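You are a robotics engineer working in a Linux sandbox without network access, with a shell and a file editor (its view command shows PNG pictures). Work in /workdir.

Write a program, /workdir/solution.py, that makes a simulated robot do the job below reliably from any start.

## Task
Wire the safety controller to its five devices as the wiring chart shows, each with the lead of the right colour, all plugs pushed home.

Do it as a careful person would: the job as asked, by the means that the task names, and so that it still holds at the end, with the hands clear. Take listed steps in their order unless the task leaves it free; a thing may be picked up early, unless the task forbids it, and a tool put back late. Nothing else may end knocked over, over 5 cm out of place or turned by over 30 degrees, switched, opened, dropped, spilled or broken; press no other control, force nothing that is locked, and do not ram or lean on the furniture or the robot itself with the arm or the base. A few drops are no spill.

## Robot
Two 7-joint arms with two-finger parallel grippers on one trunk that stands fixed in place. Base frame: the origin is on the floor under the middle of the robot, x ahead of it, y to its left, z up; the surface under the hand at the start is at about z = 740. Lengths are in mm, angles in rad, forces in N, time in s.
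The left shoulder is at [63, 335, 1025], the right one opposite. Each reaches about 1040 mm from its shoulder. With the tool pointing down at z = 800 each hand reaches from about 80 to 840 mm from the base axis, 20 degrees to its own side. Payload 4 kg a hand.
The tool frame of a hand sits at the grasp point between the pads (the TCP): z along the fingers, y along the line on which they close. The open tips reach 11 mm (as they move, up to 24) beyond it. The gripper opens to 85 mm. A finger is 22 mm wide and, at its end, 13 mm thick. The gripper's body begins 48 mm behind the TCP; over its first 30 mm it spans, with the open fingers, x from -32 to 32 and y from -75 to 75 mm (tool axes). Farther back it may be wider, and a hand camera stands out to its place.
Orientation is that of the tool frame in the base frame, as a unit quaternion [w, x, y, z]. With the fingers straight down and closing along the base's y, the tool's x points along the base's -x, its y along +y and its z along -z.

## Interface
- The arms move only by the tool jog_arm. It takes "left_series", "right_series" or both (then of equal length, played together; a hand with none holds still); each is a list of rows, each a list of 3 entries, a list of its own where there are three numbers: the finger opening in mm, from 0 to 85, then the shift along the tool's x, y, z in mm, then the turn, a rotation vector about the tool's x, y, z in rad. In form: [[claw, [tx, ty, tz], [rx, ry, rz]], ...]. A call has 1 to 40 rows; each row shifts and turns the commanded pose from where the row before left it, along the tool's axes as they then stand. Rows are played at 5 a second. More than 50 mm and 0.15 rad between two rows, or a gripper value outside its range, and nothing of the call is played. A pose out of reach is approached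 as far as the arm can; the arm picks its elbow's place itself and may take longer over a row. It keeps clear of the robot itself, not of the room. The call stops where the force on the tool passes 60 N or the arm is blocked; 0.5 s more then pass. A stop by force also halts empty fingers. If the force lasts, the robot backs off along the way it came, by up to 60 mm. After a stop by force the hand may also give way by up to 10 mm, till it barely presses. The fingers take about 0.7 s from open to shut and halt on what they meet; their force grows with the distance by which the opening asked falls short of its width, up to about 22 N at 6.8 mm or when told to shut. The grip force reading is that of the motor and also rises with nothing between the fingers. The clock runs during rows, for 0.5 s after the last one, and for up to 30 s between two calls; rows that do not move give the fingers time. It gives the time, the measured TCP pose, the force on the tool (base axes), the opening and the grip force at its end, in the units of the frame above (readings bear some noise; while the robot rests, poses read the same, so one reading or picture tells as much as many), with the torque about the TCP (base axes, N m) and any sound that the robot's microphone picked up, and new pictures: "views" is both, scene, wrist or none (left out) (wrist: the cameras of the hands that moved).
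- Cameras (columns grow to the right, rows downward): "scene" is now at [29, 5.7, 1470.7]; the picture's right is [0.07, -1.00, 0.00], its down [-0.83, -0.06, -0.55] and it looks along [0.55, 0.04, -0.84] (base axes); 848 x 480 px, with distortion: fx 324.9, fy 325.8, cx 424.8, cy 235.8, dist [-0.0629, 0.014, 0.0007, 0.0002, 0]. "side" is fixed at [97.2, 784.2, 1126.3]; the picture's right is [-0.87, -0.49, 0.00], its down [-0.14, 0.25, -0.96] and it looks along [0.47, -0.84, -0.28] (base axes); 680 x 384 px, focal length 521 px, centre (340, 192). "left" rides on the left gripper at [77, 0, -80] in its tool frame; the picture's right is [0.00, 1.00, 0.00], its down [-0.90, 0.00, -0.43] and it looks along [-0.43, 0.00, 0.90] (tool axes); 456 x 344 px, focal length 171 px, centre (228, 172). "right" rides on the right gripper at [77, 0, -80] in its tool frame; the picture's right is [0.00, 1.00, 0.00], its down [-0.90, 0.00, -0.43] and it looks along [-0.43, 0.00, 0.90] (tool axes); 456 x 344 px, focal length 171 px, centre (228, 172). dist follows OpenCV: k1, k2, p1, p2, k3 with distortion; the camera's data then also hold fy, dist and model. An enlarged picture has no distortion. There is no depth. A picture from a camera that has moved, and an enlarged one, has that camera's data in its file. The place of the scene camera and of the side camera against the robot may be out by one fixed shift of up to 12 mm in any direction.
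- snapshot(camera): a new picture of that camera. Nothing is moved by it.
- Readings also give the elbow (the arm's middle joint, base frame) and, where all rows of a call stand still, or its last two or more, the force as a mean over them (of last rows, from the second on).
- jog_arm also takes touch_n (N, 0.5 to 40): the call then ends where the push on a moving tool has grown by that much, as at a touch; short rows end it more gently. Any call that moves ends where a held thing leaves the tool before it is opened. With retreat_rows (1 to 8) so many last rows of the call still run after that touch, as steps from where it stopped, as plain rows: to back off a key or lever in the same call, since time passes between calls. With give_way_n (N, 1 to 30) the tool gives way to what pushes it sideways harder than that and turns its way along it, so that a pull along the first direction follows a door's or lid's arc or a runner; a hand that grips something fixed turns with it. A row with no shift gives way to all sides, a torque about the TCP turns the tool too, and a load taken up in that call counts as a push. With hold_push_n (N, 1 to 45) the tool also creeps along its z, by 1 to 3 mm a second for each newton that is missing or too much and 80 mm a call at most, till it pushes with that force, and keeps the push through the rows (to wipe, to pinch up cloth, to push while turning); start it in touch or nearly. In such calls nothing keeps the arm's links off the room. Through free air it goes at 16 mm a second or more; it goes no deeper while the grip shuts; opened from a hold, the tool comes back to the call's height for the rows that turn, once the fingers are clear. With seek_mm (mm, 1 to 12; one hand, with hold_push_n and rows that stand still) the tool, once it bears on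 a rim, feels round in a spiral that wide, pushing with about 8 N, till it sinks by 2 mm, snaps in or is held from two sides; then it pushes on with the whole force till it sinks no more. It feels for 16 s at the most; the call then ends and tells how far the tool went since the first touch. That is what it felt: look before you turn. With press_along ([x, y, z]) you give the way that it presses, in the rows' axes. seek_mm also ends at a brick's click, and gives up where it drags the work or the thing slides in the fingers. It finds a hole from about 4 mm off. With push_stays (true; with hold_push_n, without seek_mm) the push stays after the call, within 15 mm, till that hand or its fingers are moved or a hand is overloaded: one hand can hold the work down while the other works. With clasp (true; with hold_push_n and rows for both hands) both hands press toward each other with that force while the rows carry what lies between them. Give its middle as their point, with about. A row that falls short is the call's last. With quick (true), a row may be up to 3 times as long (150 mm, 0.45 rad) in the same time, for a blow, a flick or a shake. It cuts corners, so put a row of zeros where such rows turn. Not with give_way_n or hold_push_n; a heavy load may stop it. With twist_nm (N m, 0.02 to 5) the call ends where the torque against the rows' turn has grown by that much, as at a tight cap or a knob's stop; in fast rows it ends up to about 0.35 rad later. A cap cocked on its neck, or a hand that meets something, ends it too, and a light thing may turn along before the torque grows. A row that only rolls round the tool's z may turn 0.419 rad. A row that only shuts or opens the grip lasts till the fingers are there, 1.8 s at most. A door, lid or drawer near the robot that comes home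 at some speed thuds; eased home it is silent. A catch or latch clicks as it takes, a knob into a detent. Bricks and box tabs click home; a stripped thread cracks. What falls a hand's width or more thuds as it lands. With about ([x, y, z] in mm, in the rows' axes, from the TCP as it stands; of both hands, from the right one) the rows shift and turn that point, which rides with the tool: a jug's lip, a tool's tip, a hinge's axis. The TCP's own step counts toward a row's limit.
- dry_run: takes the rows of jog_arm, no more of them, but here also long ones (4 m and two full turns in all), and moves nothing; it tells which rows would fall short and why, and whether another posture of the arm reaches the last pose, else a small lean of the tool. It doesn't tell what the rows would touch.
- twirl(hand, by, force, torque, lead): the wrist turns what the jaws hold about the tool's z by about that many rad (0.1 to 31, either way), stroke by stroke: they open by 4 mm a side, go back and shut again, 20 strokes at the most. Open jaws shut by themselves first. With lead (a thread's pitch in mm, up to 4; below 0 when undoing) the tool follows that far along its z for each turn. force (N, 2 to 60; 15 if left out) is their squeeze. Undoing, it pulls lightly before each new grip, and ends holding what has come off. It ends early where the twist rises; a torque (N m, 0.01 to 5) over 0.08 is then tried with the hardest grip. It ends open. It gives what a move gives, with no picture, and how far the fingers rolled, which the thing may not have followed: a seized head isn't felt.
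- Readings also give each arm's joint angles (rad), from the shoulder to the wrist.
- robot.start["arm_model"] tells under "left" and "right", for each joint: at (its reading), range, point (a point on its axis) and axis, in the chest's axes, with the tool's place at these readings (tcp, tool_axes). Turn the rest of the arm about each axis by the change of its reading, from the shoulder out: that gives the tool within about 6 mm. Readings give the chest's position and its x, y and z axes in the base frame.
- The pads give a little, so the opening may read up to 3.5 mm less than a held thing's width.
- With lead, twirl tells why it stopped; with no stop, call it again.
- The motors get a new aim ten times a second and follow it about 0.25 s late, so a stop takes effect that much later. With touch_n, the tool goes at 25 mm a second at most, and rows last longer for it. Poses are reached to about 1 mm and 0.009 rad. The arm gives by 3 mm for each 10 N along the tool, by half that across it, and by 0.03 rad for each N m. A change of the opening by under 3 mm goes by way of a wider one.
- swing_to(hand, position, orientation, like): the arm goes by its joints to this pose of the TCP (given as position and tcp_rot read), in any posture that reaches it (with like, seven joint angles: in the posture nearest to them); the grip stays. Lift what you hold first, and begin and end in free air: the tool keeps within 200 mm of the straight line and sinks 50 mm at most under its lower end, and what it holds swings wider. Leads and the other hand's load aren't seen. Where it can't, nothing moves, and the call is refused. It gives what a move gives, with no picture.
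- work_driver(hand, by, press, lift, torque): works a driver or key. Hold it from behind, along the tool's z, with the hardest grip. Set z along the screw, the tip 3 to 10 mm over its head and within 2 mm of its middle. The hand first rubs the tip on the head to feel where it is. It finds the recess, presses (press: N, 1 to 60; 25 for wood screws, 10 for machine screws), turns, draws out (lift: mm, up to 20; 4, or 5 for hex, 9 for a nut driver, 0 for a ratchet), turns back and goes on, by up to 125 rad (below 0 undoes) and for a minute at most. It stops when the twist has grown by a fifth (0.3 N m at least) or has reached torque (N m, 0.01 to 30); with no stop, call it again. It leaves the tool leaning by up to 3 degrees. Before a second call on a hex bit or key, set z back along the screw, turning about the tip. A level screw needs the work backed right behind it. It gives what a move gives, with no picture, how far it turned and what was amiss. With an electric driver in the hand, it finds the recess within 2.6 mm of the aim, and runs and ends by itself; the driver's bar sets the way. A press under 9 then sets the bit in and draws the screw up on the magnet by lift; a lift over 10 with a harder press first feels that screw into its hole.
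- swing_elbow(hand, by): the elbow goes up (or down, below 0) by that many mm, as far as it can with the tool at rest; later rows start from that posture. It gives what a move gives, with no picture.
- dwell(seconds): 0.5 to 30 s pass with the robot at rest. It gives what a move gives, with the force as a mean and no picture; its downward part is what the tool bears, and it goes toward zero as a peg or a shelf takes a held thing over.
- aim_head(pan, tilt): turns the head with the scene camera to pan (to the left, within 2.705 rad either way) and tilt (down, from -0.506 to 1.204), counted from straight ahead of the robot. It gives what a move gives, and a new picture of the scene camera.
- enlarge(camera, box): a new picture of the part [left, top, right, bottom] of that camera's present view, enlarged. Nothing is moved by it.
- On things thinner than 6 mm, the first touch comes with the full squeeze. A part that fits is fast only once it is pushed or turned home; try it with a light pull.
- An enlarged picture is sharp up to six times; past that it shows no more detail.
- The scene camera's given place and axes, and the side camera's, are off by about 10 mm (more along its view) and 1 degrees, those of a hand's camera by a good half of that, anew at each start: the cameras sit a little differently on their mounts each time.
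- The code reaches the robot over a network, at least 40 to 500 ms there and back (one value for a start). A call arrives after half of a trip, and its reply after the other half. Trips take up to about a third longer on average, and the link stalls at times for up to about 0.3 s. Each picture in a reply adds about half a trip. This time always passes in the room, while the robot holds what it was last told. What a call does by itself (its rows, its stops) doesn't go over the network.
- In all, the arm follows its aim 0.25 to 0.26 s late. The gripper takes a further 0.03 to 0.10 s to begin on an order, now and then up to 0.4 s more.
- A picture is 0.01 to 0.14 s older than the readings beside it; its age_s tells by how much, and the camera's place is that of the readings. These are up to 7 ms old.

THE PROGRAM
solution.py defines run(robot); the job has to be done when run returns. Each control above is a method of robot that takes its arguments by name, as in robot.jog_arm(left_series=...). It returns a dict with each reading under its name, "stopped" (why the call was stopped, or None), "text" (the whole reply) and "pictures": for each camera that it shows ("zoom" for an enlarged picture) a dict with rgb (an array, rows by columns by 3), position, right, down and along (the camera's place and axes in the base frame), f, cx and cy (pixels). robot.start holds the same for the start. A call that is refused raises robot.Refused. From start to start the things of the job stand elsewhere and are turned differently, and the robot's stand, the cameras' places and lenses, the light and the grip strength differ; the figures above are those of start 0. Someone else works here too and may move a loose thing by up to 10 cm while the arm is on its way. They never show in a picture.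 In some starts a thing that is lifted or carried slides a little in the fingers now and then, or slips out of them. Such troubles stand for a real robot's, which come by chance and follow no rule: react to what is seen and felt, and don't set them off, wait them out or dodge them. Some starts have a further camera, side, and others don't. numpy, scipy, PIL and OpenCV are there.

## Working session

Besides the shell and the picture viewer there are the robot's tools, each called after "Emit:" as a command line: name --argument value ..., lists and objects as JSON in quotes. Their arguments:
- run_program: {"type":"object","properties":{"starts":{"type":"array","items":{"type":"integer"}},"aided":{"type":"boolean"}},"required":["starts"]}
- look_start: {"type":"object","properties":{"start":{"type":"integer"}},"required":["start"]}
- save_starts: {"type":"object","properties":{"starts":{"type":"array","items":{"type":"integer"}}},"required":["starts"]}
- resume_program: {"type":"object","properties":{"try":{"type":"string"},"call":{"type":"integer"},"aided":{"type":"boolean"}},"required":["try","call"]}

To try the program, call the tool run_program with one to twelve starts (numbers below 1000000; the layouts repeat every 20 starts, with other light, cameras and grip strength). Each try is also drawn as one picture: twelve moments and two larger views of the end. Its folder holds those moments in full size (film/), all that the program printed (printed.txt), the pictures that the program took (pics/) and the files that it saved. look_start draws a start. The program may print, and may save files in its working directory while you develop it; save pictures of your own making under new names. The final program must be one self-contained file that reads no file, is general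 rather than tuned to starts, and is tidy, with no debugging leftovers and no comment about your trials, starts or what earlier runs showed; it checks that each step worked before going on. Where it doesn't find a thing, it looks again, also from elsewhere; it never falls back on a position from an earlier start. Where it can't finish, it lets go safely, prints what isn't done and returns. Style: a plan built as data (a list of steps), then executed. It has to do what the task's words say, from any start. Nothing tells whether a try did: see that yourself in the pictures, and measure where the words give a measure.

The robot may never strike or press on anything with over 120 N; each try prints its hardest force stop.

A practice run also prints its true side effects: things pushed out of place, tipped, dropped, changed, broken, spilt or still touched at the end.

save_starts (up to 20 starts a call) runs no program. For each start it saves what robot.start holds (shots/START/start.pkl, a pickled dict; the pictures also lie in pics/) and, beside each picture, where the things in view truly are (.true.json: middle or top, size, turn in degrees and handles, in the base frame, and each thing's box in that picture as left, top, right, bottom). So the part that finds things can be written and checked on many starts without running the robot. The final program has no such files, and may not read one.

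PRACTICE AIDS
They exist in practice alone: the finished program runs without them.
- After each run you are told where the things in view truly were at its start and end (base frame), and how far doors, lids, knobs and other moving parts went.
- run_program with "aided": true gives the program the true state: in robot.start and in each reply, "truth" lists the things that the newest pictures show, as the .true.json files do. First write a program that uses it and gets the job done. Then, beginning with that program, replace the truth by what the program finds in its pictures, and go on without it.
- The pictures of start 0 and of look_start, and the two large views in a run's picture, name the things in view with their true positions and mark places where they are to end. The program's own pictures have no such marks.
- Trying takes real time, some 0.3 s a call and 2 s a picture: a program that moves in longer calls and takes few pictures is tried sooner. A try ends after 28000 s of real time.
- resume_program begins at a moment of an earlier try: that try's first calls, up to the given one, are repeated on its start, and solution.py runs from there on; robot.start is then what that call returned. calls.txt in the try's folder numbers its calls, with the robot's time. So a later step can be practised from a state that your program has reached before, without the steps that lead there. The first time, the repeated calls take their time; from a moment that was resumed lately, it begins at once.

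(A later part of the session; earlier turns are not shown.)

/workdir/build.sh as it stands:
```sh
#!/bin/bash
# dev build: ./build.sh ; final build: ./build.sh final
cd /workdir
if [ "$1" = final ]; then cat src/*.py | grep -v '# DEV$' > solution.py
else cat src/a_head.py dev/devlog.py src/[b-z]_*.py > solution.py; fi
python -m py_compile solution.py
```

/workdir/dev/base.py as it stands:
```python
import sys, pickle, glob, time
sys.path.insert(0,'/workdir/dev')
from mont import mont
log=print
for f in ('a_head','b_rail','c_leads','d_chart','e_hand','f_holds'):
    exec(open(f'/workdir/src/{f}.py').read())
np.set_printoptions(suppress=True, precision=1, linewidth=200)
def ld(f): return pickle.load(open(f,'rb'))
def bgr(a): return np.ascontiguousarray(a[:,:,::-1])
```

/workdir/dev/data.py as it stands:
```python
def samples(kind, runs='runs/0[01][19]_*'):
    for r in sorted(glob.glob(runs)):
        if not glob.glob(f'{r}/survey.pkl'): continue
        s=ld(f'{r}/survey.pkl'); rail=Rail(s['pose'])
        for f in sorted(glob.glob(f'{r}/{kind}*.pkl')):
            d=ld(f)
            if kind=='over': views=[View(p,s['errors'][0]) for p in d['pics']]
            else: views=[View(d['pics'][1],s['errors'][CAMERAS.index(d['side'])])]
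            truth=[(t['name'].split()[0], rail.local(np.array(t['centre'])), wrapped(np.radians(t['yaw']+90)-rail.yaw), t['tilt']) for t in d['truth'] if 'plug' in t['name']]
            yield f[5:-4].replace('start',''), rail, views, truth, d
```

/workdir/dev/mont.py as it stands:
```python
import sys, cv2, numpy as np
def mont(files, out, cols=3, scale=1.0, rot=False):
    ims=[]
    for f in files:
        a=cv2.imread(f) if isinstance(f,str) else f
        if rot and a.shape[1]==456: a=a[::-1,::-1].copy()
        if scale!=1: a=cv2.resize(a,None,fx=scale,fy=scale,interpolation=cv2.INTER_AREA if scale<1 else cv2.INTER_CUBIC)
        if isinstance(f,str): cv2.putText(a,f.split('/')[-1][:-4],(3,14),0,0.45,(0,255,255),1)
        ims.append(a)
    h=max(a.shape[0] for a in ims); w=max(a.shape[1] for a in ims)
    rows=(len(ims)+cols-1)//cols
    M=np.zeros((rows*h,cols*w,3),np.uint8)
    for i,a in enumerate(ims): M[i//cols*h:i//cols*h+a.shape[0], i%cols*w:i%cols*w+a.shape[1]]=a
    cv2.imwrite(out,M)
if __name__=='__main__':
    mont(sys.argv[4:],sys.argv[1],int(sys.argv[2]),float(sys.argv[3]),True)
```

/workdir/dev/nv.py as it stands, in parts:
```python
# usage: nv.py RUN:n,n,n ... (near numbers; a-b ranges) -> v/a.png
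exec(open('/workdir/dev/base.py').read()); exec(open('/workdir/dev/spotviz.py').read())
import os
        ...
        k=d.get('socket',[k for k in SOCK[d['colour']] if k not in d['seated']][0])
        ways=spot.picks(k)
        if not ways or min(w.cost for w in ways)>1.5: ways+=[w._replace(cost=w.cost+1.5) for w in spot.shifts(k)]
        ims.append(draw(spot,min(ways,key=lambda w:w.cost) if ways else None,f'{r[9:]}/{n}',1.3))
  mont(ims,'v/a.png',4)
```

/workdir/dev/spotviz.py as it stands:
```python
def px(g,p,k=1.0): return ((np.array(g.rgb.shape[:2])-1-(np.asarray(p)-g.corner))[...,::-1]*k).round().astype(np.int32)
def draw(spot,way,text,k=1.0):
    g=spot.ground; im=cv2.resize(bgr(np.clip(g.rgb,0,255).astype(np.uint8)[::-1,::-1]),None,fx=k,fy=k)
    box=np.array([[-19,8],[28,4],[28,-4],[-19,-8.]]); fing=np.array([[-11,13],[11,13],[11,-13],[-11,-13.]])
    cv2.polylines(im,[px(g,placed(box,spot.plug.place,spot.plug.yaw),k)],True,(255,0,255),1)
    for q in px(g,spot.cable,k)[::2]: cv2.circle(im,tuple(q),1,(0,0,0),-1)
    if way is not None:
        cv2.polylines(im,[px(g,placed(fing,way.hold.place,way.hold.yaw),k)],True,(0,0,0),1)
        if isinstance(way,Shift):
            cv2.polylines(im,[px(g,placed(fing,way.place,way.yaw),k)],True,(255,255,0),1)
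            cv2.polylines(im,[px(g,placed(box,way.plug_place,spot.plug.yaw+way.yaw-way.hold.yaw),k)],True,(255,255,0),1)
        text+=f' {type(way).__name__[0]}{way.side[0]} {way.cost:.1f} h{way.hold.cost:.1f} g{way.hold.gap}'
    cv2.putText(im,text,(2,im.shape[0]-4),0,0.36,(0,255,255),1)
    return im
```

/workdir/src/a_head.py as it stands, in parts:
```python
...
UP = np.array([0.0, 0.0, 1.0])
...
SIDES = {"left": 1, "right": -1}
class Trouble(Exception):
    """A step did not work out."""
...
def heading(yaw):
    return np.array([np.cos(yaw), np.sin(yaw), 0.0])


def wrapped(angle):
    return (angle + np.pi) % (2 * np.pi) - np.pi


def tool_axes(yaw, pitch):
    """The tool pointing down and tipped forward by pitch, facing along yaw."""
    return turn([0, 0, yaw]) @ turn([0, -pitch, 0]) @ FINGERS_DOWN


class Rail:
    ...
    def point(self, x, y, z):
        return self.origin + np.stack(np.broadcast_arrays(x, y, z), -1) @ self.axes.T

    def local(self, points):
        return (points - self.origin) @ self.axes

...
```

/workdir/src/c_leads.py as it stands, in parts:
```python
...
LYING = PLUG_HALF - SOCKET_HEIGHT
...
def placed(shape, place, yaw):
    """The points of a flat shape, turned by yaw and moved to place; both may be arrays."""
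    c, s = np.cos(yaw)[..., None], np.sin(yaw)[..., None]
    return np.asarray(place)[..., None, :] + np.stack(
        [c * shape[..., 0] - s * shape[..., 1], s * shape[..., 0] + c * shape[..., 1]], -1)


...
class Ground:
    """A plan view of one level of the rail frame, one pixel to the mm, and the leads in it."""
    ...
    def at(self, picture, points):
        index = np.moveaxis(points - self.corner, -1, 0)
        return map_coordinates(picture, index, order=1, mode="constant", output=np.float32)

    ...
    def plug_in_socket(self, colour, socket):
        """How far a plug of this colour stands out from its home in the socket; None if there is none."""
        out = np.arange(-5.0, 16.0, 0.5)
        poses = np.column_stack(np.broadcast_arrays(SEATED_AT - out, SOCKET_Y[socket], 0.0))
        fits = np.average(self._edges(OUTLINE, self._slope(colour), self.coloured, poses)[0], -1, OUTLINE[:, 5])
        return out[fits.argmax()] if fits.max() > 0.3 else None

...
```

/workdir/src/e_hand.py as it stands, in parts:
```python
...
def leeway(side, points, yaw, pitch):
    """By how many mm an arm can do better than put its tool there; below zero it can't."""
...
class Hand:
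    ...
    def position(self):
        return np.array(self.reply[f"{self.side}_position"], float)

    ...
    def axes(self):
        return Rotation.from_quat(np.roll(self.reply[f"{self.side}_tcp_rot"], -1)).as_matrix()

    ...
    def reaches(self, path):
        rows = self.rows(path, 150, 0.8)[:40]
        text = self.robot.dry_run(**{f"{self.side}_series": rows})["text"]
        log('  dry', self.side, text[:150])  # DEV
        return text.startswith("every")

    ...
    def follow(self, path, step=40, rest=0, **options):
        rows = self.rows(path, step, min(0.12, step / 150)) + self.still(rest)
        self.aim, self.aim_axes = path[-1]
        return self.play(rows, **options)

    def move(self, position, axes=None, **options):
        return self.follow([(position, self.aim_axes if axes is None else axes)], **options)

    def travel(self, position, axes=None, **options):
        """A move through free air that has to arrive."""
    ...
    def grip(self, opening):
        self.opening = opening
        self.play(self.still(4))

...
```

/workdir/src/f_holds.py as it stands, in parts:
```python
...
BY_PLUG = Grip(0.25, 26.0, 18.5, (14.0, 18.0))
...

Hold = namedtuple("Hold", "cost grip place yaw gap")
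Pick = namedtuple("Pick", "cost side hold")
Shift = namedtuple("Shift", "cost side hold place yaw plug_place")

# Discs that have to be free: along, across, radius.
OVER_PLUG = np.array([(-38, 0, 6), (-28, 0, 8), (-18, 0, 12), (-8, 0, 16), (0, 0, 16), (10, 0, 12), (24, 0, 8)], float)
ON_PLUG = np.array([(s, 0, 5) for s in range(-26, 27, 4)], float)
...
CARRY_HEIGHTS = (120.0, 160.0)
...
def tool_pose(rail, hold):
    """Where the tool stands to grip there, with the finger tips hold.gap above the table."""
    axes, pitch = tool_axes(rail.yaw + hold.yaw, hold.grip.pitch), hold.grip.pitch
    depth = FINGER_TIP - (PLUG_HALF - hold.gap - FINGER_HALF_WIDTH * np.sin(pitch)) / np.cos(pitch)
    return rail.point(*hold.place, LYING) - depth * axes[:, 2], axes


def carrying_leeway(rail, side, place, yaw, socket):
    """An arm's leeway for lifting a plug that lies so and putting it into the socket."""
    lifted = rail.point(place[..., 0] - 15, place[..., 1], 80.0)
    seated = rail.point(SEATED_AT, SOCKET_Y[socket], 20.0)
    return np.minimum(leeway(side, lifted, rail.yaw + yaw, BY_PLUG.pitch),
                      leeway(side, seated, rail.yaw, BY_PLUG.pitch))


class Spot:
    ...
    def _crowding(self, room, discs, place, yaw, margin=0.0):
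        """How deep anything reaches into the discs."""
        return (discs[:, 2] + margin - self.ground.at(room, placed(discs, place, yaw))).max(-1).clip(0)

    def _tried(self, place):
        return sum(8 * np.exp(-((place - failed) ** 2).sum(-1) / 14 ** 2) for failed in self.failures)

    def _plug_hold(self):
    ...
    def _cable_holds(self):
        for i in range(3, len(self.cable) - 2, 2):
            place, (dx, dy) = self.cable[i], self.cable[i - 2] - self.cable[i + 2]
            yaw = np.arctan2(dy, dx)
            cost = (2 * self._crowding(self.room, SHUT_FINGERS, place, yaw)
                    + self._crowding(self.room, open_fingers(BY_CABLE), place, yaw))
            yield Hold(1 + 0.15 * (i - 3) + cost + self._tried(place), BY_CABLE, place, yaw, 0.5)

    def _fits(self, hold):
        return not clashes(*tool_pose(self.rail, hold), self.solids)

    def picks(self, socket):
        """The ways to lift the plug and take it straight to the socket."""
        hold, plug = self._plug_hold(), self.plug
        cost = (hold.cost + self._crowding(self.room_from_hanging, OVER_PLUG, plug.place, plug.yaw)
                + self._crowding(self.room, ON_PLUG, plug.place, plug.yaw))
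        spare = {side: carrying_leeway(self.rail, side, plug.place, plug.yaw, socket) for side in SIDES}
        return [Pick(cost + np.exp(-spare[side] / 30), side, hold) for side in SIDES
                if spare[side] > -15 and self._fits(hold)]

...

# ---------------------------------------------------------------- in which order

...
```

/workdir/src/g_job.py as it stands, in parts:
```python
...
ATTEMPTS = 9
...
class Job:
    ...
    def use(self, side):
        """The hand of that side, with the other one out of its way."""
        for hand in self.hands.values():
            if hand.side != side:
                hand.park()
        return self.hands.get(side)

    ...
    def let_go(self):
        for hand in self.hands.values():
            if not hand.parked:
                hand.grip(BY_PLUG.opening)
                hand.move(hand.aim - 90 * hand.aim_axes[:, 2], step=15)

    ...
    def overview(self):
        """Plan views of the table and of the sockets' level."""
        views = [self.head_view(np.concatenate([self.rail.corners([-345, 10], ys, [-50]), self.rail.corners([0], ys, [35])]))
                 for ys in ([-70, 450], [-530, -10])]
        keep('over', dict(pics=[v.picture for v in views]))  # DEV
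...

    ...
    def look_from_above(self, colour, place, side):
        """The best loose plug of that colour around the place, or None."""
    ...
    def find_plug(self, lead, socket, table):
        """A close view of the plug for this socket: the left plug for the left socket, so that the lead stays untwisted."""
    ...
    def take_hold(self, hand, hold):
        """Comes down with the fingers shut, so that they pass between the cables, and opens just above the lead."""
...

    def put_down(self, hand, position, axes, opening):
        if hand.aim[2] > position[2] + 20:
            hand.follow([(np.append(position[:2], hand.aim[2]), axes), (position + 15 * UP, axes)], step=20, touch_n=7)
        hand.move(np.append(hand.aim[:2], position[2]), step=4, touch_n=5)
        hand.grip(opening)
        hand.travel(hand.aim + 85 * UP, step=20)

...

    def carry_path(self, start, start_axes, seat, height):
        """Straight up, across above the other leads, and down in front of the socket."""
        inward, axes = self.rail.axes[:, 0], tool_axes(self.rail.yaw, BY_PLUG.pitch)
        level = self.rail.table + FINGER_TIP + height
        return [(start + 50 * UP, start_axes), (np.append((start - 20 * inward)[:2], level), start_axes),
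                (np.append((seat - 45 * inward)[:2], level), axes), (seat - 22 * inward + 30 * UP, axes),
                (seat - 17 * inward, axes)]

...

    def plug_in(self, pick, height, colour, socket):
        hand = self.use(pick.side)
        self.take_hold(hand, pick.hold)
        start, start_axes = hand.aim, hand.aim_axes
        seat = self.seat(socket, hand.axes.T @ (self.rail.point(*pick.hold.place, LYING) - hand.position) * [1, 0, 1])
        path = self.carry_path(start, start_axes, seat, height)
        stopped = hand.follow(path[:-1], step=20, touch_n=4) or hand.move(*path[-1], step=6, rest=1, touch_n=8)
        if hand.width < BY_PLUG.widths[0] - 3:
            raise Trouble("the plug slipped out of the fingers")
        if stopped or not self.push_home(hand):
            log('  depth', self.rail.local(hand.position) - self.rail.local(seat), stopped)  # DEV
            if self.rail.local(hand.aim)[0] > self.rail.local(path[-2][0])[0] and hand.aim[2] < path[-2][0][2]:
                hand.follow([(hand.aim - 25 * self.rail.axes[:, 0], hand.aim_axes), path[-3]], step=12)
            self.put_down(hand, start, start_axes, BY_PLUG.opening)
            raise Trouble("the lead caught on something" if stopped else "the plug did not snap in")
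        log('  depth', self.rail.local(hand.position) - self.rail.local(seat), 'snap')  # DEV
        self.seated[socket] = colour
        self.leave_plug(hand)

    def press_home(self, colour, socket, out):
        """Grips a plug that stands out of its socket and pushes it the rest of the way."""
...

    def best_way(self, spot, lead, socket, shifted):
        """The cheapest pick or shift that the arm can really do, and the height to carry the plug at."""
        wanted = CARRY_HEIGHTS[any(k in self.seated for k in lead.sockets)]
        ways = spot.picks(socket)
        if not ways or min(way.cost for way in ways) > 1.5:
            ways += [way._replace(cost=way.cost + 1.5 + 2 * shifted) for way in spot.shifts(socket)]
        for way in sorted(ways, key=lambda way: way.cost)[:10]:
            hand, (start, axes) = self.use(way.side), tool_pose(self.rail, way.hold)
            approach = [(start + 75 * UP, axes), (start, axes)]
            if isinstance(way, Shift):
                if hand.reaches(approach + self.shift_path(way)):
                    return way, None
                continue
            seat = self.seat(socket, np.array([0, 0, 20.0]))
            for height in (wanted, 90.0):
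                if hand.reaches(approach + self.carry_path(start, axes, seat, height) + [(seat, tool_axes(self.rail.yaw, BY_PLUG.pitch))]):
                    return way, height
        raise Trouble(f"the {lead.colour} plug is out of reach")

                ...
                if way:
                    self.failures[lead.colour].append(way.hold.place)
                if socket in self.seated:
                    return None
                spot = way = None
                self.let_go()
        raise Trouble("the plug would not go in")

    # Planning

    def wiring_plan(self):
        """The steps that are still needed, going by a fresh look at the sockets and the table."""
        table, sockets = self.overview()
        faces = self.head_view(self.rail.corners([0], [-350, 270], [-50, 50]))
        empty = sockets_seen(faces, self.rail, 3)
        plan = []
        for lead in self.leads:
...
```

View /workdir/v/a.png

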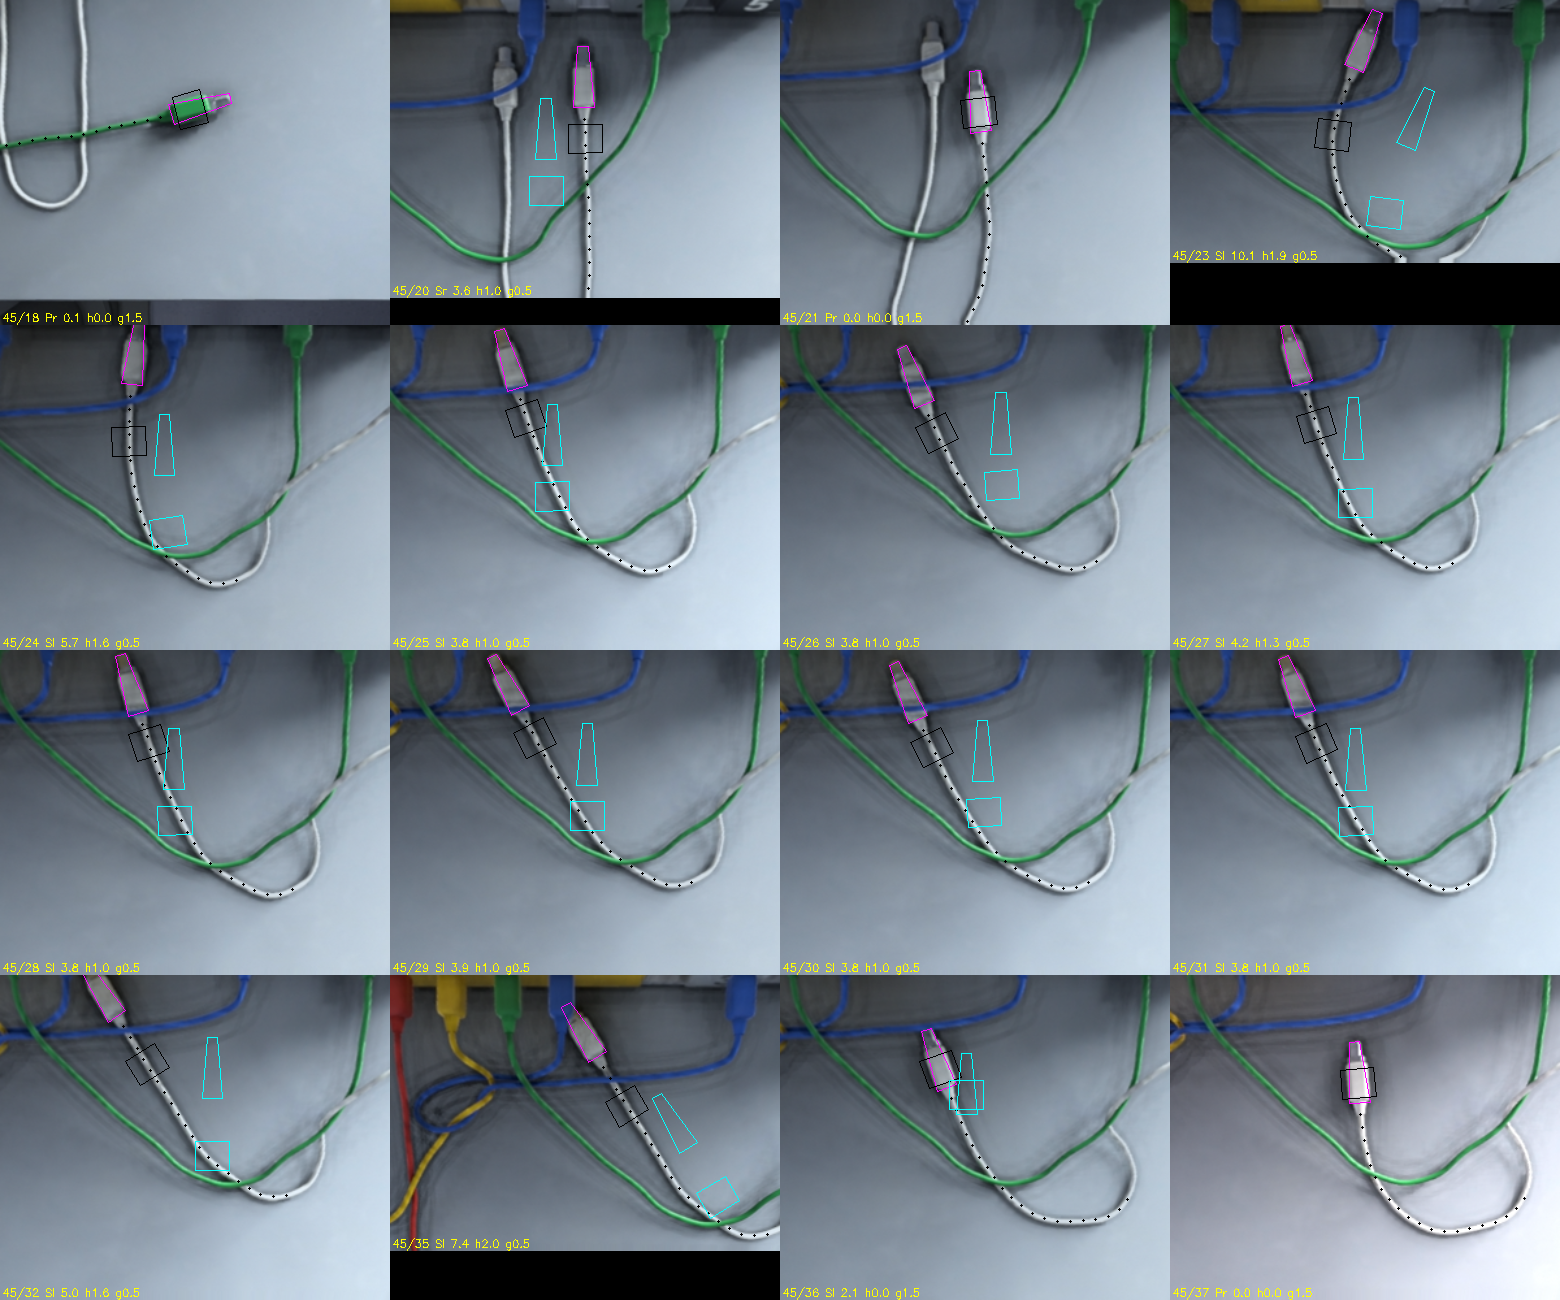

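```bash
cd /workdir && grep -B6 -A3 thud runs/014_start46/log.txt | cut -c1-200; cat > dev/t14.py <<'E'
exec(open('/workdir/dev/base.py').read()); exec(open('/workdir/dev/data.py').read())
ims=[]
for name,rail,views,truth,d in samples('near','runs/011_*'):
    c=rail.local(np.array(d['target']['centre'])).round()
    if c[1]>-100: continue
    g=Ground(views,rail,(c[0]-130,min(10,c[0]+60)),(c[1]-90,c[1]+90))
    if (g.rgb.min(-1)>245).mean()<0.15 or not any(t[0]=='white' for t in truth): continue
    a=bgr(g.rgb.clip(0,255).astype(np.uint8)[::-1,::-1])
    b=np.dstack([g.cable['white'],g.cable['white'],g.coloured])[::-1,::-1]
    ims.append(cv2.resize(np.hstack([a,(b*255).astype(np.uint8)]),None,fx=1.4,fy=1.4))
print(len(ims)); mont(ims[:12],'v/a.png',3)
E
python dev/t14.py
```

```text
      left t 695.6 p [567.2 137.8 772.2] F [-0.2, 0.5, 1.0] w 26.0 None [] 5
  down [-0.5 -0.7  0.6]
      left t 697.6 p [567.2 137.9 772.6] F [0.3, -0.2, 0.4] w 16.3 None [] 
      left t 702.2 p [543.8 154.6 780.5] F [0.7, -0.2, -0.1] w 16.3 None [] 4
      left t 703.4 p [543.6 153.9 772.6] F [-0.8, 0.2, 0.8] w 16.3 None [] 5
      left t 705.1 p [543.7 154.  772.6] F [-0.8, -0.6, -0.4] w 26.0 None [] 
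      left t 706.9 p [543.2 155.  858.6] F [0.2, 0.4, -1.0] w 26.0 None ['heard: thud'] 
      left t 708.6 p [573.8 155.4 956.3] F [-0.3, 0.1, -0.5] w 0.1 None [] 
  kept near027
  look left [-137.8  224. ] 0.0 [(array([-127.1,  232.4]), np.float64(1.04), np.float64(0.96))]
4
```

View /workdir/v/a.png

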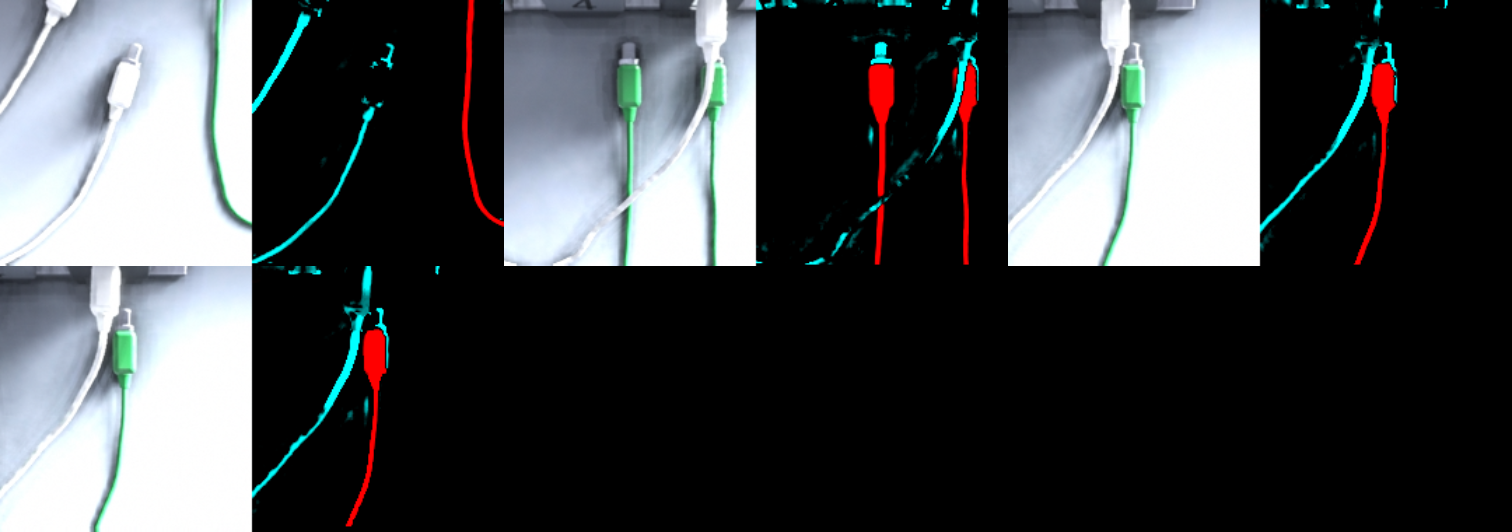

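```bash
cd /workdir && python - <<'E'
p='src/f_holds.py'; s=open(p).read()
s=s.replace('''Hold = namedtuple("Hold", "cost grip place yaw gap")
Pick = namedtuple("Pick", "cost side hold")
Shift = namedtuple("Shift", "cost side hold place yaw plug_place")
''','''Hold = namedtuple("Hold", "cost grip place yaw gap")
# A hand takes hold and draws the lead along the table to `end`; then it carries the plug on or lets go.
Way = namedtuple("Way", "cost side hold end plug_place carries")
''')
a=s.index('    def picks(self, socket):'); b=s.index('# ---------------------------------------------------------------- in which order')
s=s[:a]+'''    def ways(self, socket, shifts):
        """The ways to get the plug to the socket or to a better place, cheapest first, after so many shifts."""
        body, plug = self._plug_hold(), self.plug
        cost = (body.cost + self._crowding(self.room_from_hanging, OVER_PLUG, plug.place, plug.yaw)
                + self._crowding(self.room, ON_PLUG, plug.place, plug.yaw))
        spare = {side: carrying_leeway(self.rail, side, plug.place, plug.yaw, socket) for side in SIDES}
        ways = [Way(cost + np.exp(-spare[side] / 30), side, body, body, plug.place, True) for side in SIDES
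                if spare[side] > -15 and self._fits(body)]
        holds = [body, *self._cable_holds()]
        holds += [hold._replace(yaw=wrapped(hold.yaw + np.pi)) for hold in holds]
        for (hold, carries), side in product([(body, True)] + [(hold, False) for hold in holds], SIDES):
            if self._leeway(side, hold, hold.place, hold.yaw) > 0 and self._fits(hold):
                ways += self._drawn(hold, side, socket, carries, shifts)
        return sorted(ways, key=lambda way: way.cost)

    def _leeway(self, side, hold, place, yaw):
        return leeway(side, self.rail.point(place[..., 0], place[..., 1], 30.0), self.rail.yaw + yaw, hold.grip.pitch)

    def _drawn(self, hold, side, socket, carries, shifts):
        """The best way to draw the lead from this hold. A lead that is let go springs part of the way back."""
        lever = self.plug.place - hold.place
        slack = max(0.0, np.linalg.norm(lever) - 50) / 100
        spins = np.clip(-self.plug.yaw * np.array([0, 0.5, 1]), -2.0, 2.0) if slack < 0.3 else [0.0]
        moves = np.array(list(product(range(-130, 51, 10), range(-120, 121, 10), spins)))
        step, spin = moves[:, :2], moves[:, 2]
        length = np.linalg.norm(step, axis=1)

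        def plug_place(part):
            return placed(lever[None], hold.place + part * step, part * spin)[:, 0]

        def awkward(part):
            place, yaw = plug_place(part), self.plug.yaw + part * spin
            spare = np.max([carrying_leeway(self.rail, arm, place, yaw, socket) for arm in ([side] if carries else SIDES)], 0)
            cost = 0.7 * self._crowding(self.room, OVER_PLUG, place, yaw, 4.0 if carries else 9.0)
            cost += 0.2 * (20 - spare).clip(0, 200)
            if not carries:
                x, y = place.T
                cost += 0.15 * (x + 95).clip(0) + 0.3 * (-270 - x).clip(0) + 0.15 * (np.abs(y + 40) - 400).clip(0)
            return cost

        trailing = -heading(np.arctan2(lever[1], lever[0]))[:2]
        astray = np.linalg.norm(step - (step @ trailing).clip(0)[:, None] * trailing, axis=1)
        track = hold.place + np.linspace(0.2, 1, 12)[:, None] * step[:, None]
        cost = (hold.cost + 0.015 * length + np.abs(spin) + 0.25 * slack * astray + self._tried(plug_place(1.0))
                + 0.7 * (14 - self.ground.at(self.room_from_hanging, track).min(-1)).clip(0)
                + 0.5 * (18 - self.ground.at(self.room_from_plugs, track).min(-1)).clip(0))
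        if carries:
            cost += 1 + awkward(1.0)
        else:
            cost += (2 + 2 * shifts + 0.75 * awkward(1.0) + 0.25 * awkward(0.6)
                     + 0.15 * (min(35 + 30 * shifts, 120) - length - 30 * np.abs(spin)).clip(0))
        useful = (length + 50 * np.abs(spin) > 9) & (self._leeway(side, hold, hold.place + step, hold.yaw + spin) > 0)
        for i in np.flatnonzero(useful)[np.argsort(cost[useful])][:20]:
            passed = [hold._replace(place=hold.place + part * step[i], yaw=hold.yaw + part * spin[i]) for part in (1.0, 0.7, 0.35)]
            if all(map(self._fits, passed)):
                return [Way(cost[i], side, hold, passed[0], plug_place(1.0)[i], carries)]
        return []


'''+s[b:]
open(p,'w').write(s)

p='src/g_job.py'; s=open(p).read()
a=s.index('    def put_down(self'); b=s.index('    def carry_path(self')
s=s[:a]+'''    def put_down(self, hand, position, axes, grip):
        if hand.aim[2] > position[2] + 20:
            hand.follow([(np.append(position[:2], hand.aim[2]), axes), (position + 15 * UP, axes)], step=20, touch_n=7)
        hand.move(np.append(hand.aim[:2], position[2]), step=4, touch_n=5)
        hand.grip(grip.opening + 8)
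        hand.travel(hand.aim + 85 * UP, step=20)

    def drawing_path(self, way):
        poses = [] if way.end is way.hold else [tool_pose(self.rail, hold) for hold in (way.hold, way.end)]
        return [(position + 8 * UP, axes) for position, axes in poses]

    def draw(self, hand, way):
        """Draws the lead out low, beneath the cables that hang from the sockets."""
        path = self.drawing_path(way)
        stopped = path and hand.follow(path, step=10, touch_n=4)
        if stopped or not way.carries:
            self.put_down(hand, *tool_pose(self.rail, way.end), way.hold.grip)
        if stopped:
            raise Trouble("the lead caught on something")

'''+s[b:]
s=s.replace('''    def plug_in(self, pick, height, colour, socket):
        hand = self.use(pick.side)
        self.take_hold(hand, pick.hold)
        start, start_axes = hand.aim, hand.aim_axes
        seat = self.seat(socket, hand.axes.T @ (self.rail.point(*pick.hold.place, LYING) - hand.position) * [1, 0, 1])
        path''','''    def plug_in(self, hand, way, height, colour, socket):
        seat = self.seat(socket, hand.axes.T @ (self.rail.point(*way.hold.place, LYING) - hand.position) * [1, 0, 1])
        self.draw(hand, way)
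        start, start_axes = tool_pose(self.rail, way.end)
        path''')
s=s.replace("self.put_down(hand, start, start_axes, BY_PLUG.opening)","self.put_down(hand, start, start_axes, BY_PLUG)").replace("axes, BY_PLUG.opening)\n        raise","axes, BY_PLUG)\n        raise")
a=s.index('    def best_way(self'); b=s.index('    # Planning')
s=s[:a]+'''    def best_way(self, spot, lead, socket, shifts):
        """The cheapest way that the arm can really go, and the height at which to carry the plug."""
        seat, level = self.seat(socket, np.array([0, 0, 20.0])), tool_axes(self.rail.yaw, BY_PLUG.pitch)
        for way in spot.ways(socket, shifts)[:10]:
            hand, (start, axes) = self.use(way.side), tool_pose(self.rail, way.hold)
            path = [(start + 75 * UP, axes), (start, axes)] + self.drawing_path(way)
            if not way.carries and hand.reaches(path):
                return way, None
            for height in (CARRY_HEIGHTS[any(k in self.seated for k in lead.sockets)], 90.0) if way.carries else ():
                if hand.reaches(path + self.carry_path(*tool_pose(self.rail, way.end), seat, height) + [(seat, level)]):
                    return way, height
        raise Trouble(f"the {lead.colour} plug is out of reach")

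    def connect(self, lead, socket):
        shifts, spot, way = 0, None, None
        for _ in range(ATTEMPTS):
            try:
                if spot is None:
                    table, sockets = self.overview()
                    out = sockets.plug_in_socket(lead.colour, socket)
                    if out is not None:
                        return self.press_home(lead.colour, socket, out)
                    spot = self.find_plug(lead, socket, table)
                way, height = self.best_way(spot, lead, socket, shifts)
                log('==', lead.colour, socket, spot.plug.place.round(), '%.2f' % spot.plug.yaw, 'Carry' if way.carries else 'Shift', way.side[0], '%.1f' % way.cost, 'plug' if way.hold.grip is BY_PLUG else 'cable%d' % np.linalg.norm(way.hold.place - spot.plug.place), way.hold.gap, height or '', (way.end.place - way.hold.place, '%.2f' % (way.end.yaw - way.hold.yaw)) if way.end is not way.hold else '')  # DEV
                hand = self.use(way.side)
                self.take_hold(hand, way.hold)
                if way.carries:
                    return self.plug_in(hand, way, height, lead.colour, socket)
                shifts += 1
                self.draw(hand, way)
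                spot, way = self.look_from_above(lead.colour, (way.plug_place + spot.plug.place) / 2, way.side), None
            except NotFound:
                raise
            except Trouble as trouble:
                log('  trouble', trouble)  # DEV
                print(lead.colour, socket, str(trouble)[:50])  # DEV
                if way:
                    self.failures[lead.colour].append(way.hold.place)
                spot = way = None
                self.let_go()
                if socket in self.seated:
                    return None
        raise Trouble("the plug would not go in")

'''+s[b:]
open(p,'w').write(s)

p='dev/nv.py'; s=open(p).read()
s=s.replace('''        ways=spot.picks(k)
        if not ways or min(w.cost for w in ways)>1.5: ways+=[w._replace(cost=w.cost+1.5) for w in spot.shifts(k)]
''','''        t=time.process_time(); ways=spot.ways(k,SH); T.append(time.process_time()-t)
''').replace("  ims=[]\n","  ims=[]; T=[]; SH=int(os.environ.get('SH',0))\n").replace("  mont(ims,'v/a.png',4)","  mont(ims,'v/a.png',4); print(np.round(T,1))")
open(p,'w').write(s)
p='dev/spotviz.py'; s=open(p).read()
s=s.replace("if isinstance(way,Shift):","if way.end is not way.hold:").replace("placed(fing,way.place,way.yaw)","placed(fing,way.end.place,way.end.yaw)").replace("spot.plug.yaw+way.yaw-","spot.plug.yaw+way.end.yaw-").replace("{type(way).__name__[0]}","{\"SC\"[way.carries]}")
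open(p,'w').write(s)
E
./build.sh; python dev/nv.py 014_start45:23,25,35,36 014_start43:5,10,14,15,22-28 014_start46:5,15-26
```

```text
[0.2 0.3 0.2 0.3 0.2 0.1 0.2 0.2 0.3 0.3 0.2 0.2 0.1 0.3 0.3 0.2 0.1 0.1 0.2]
```

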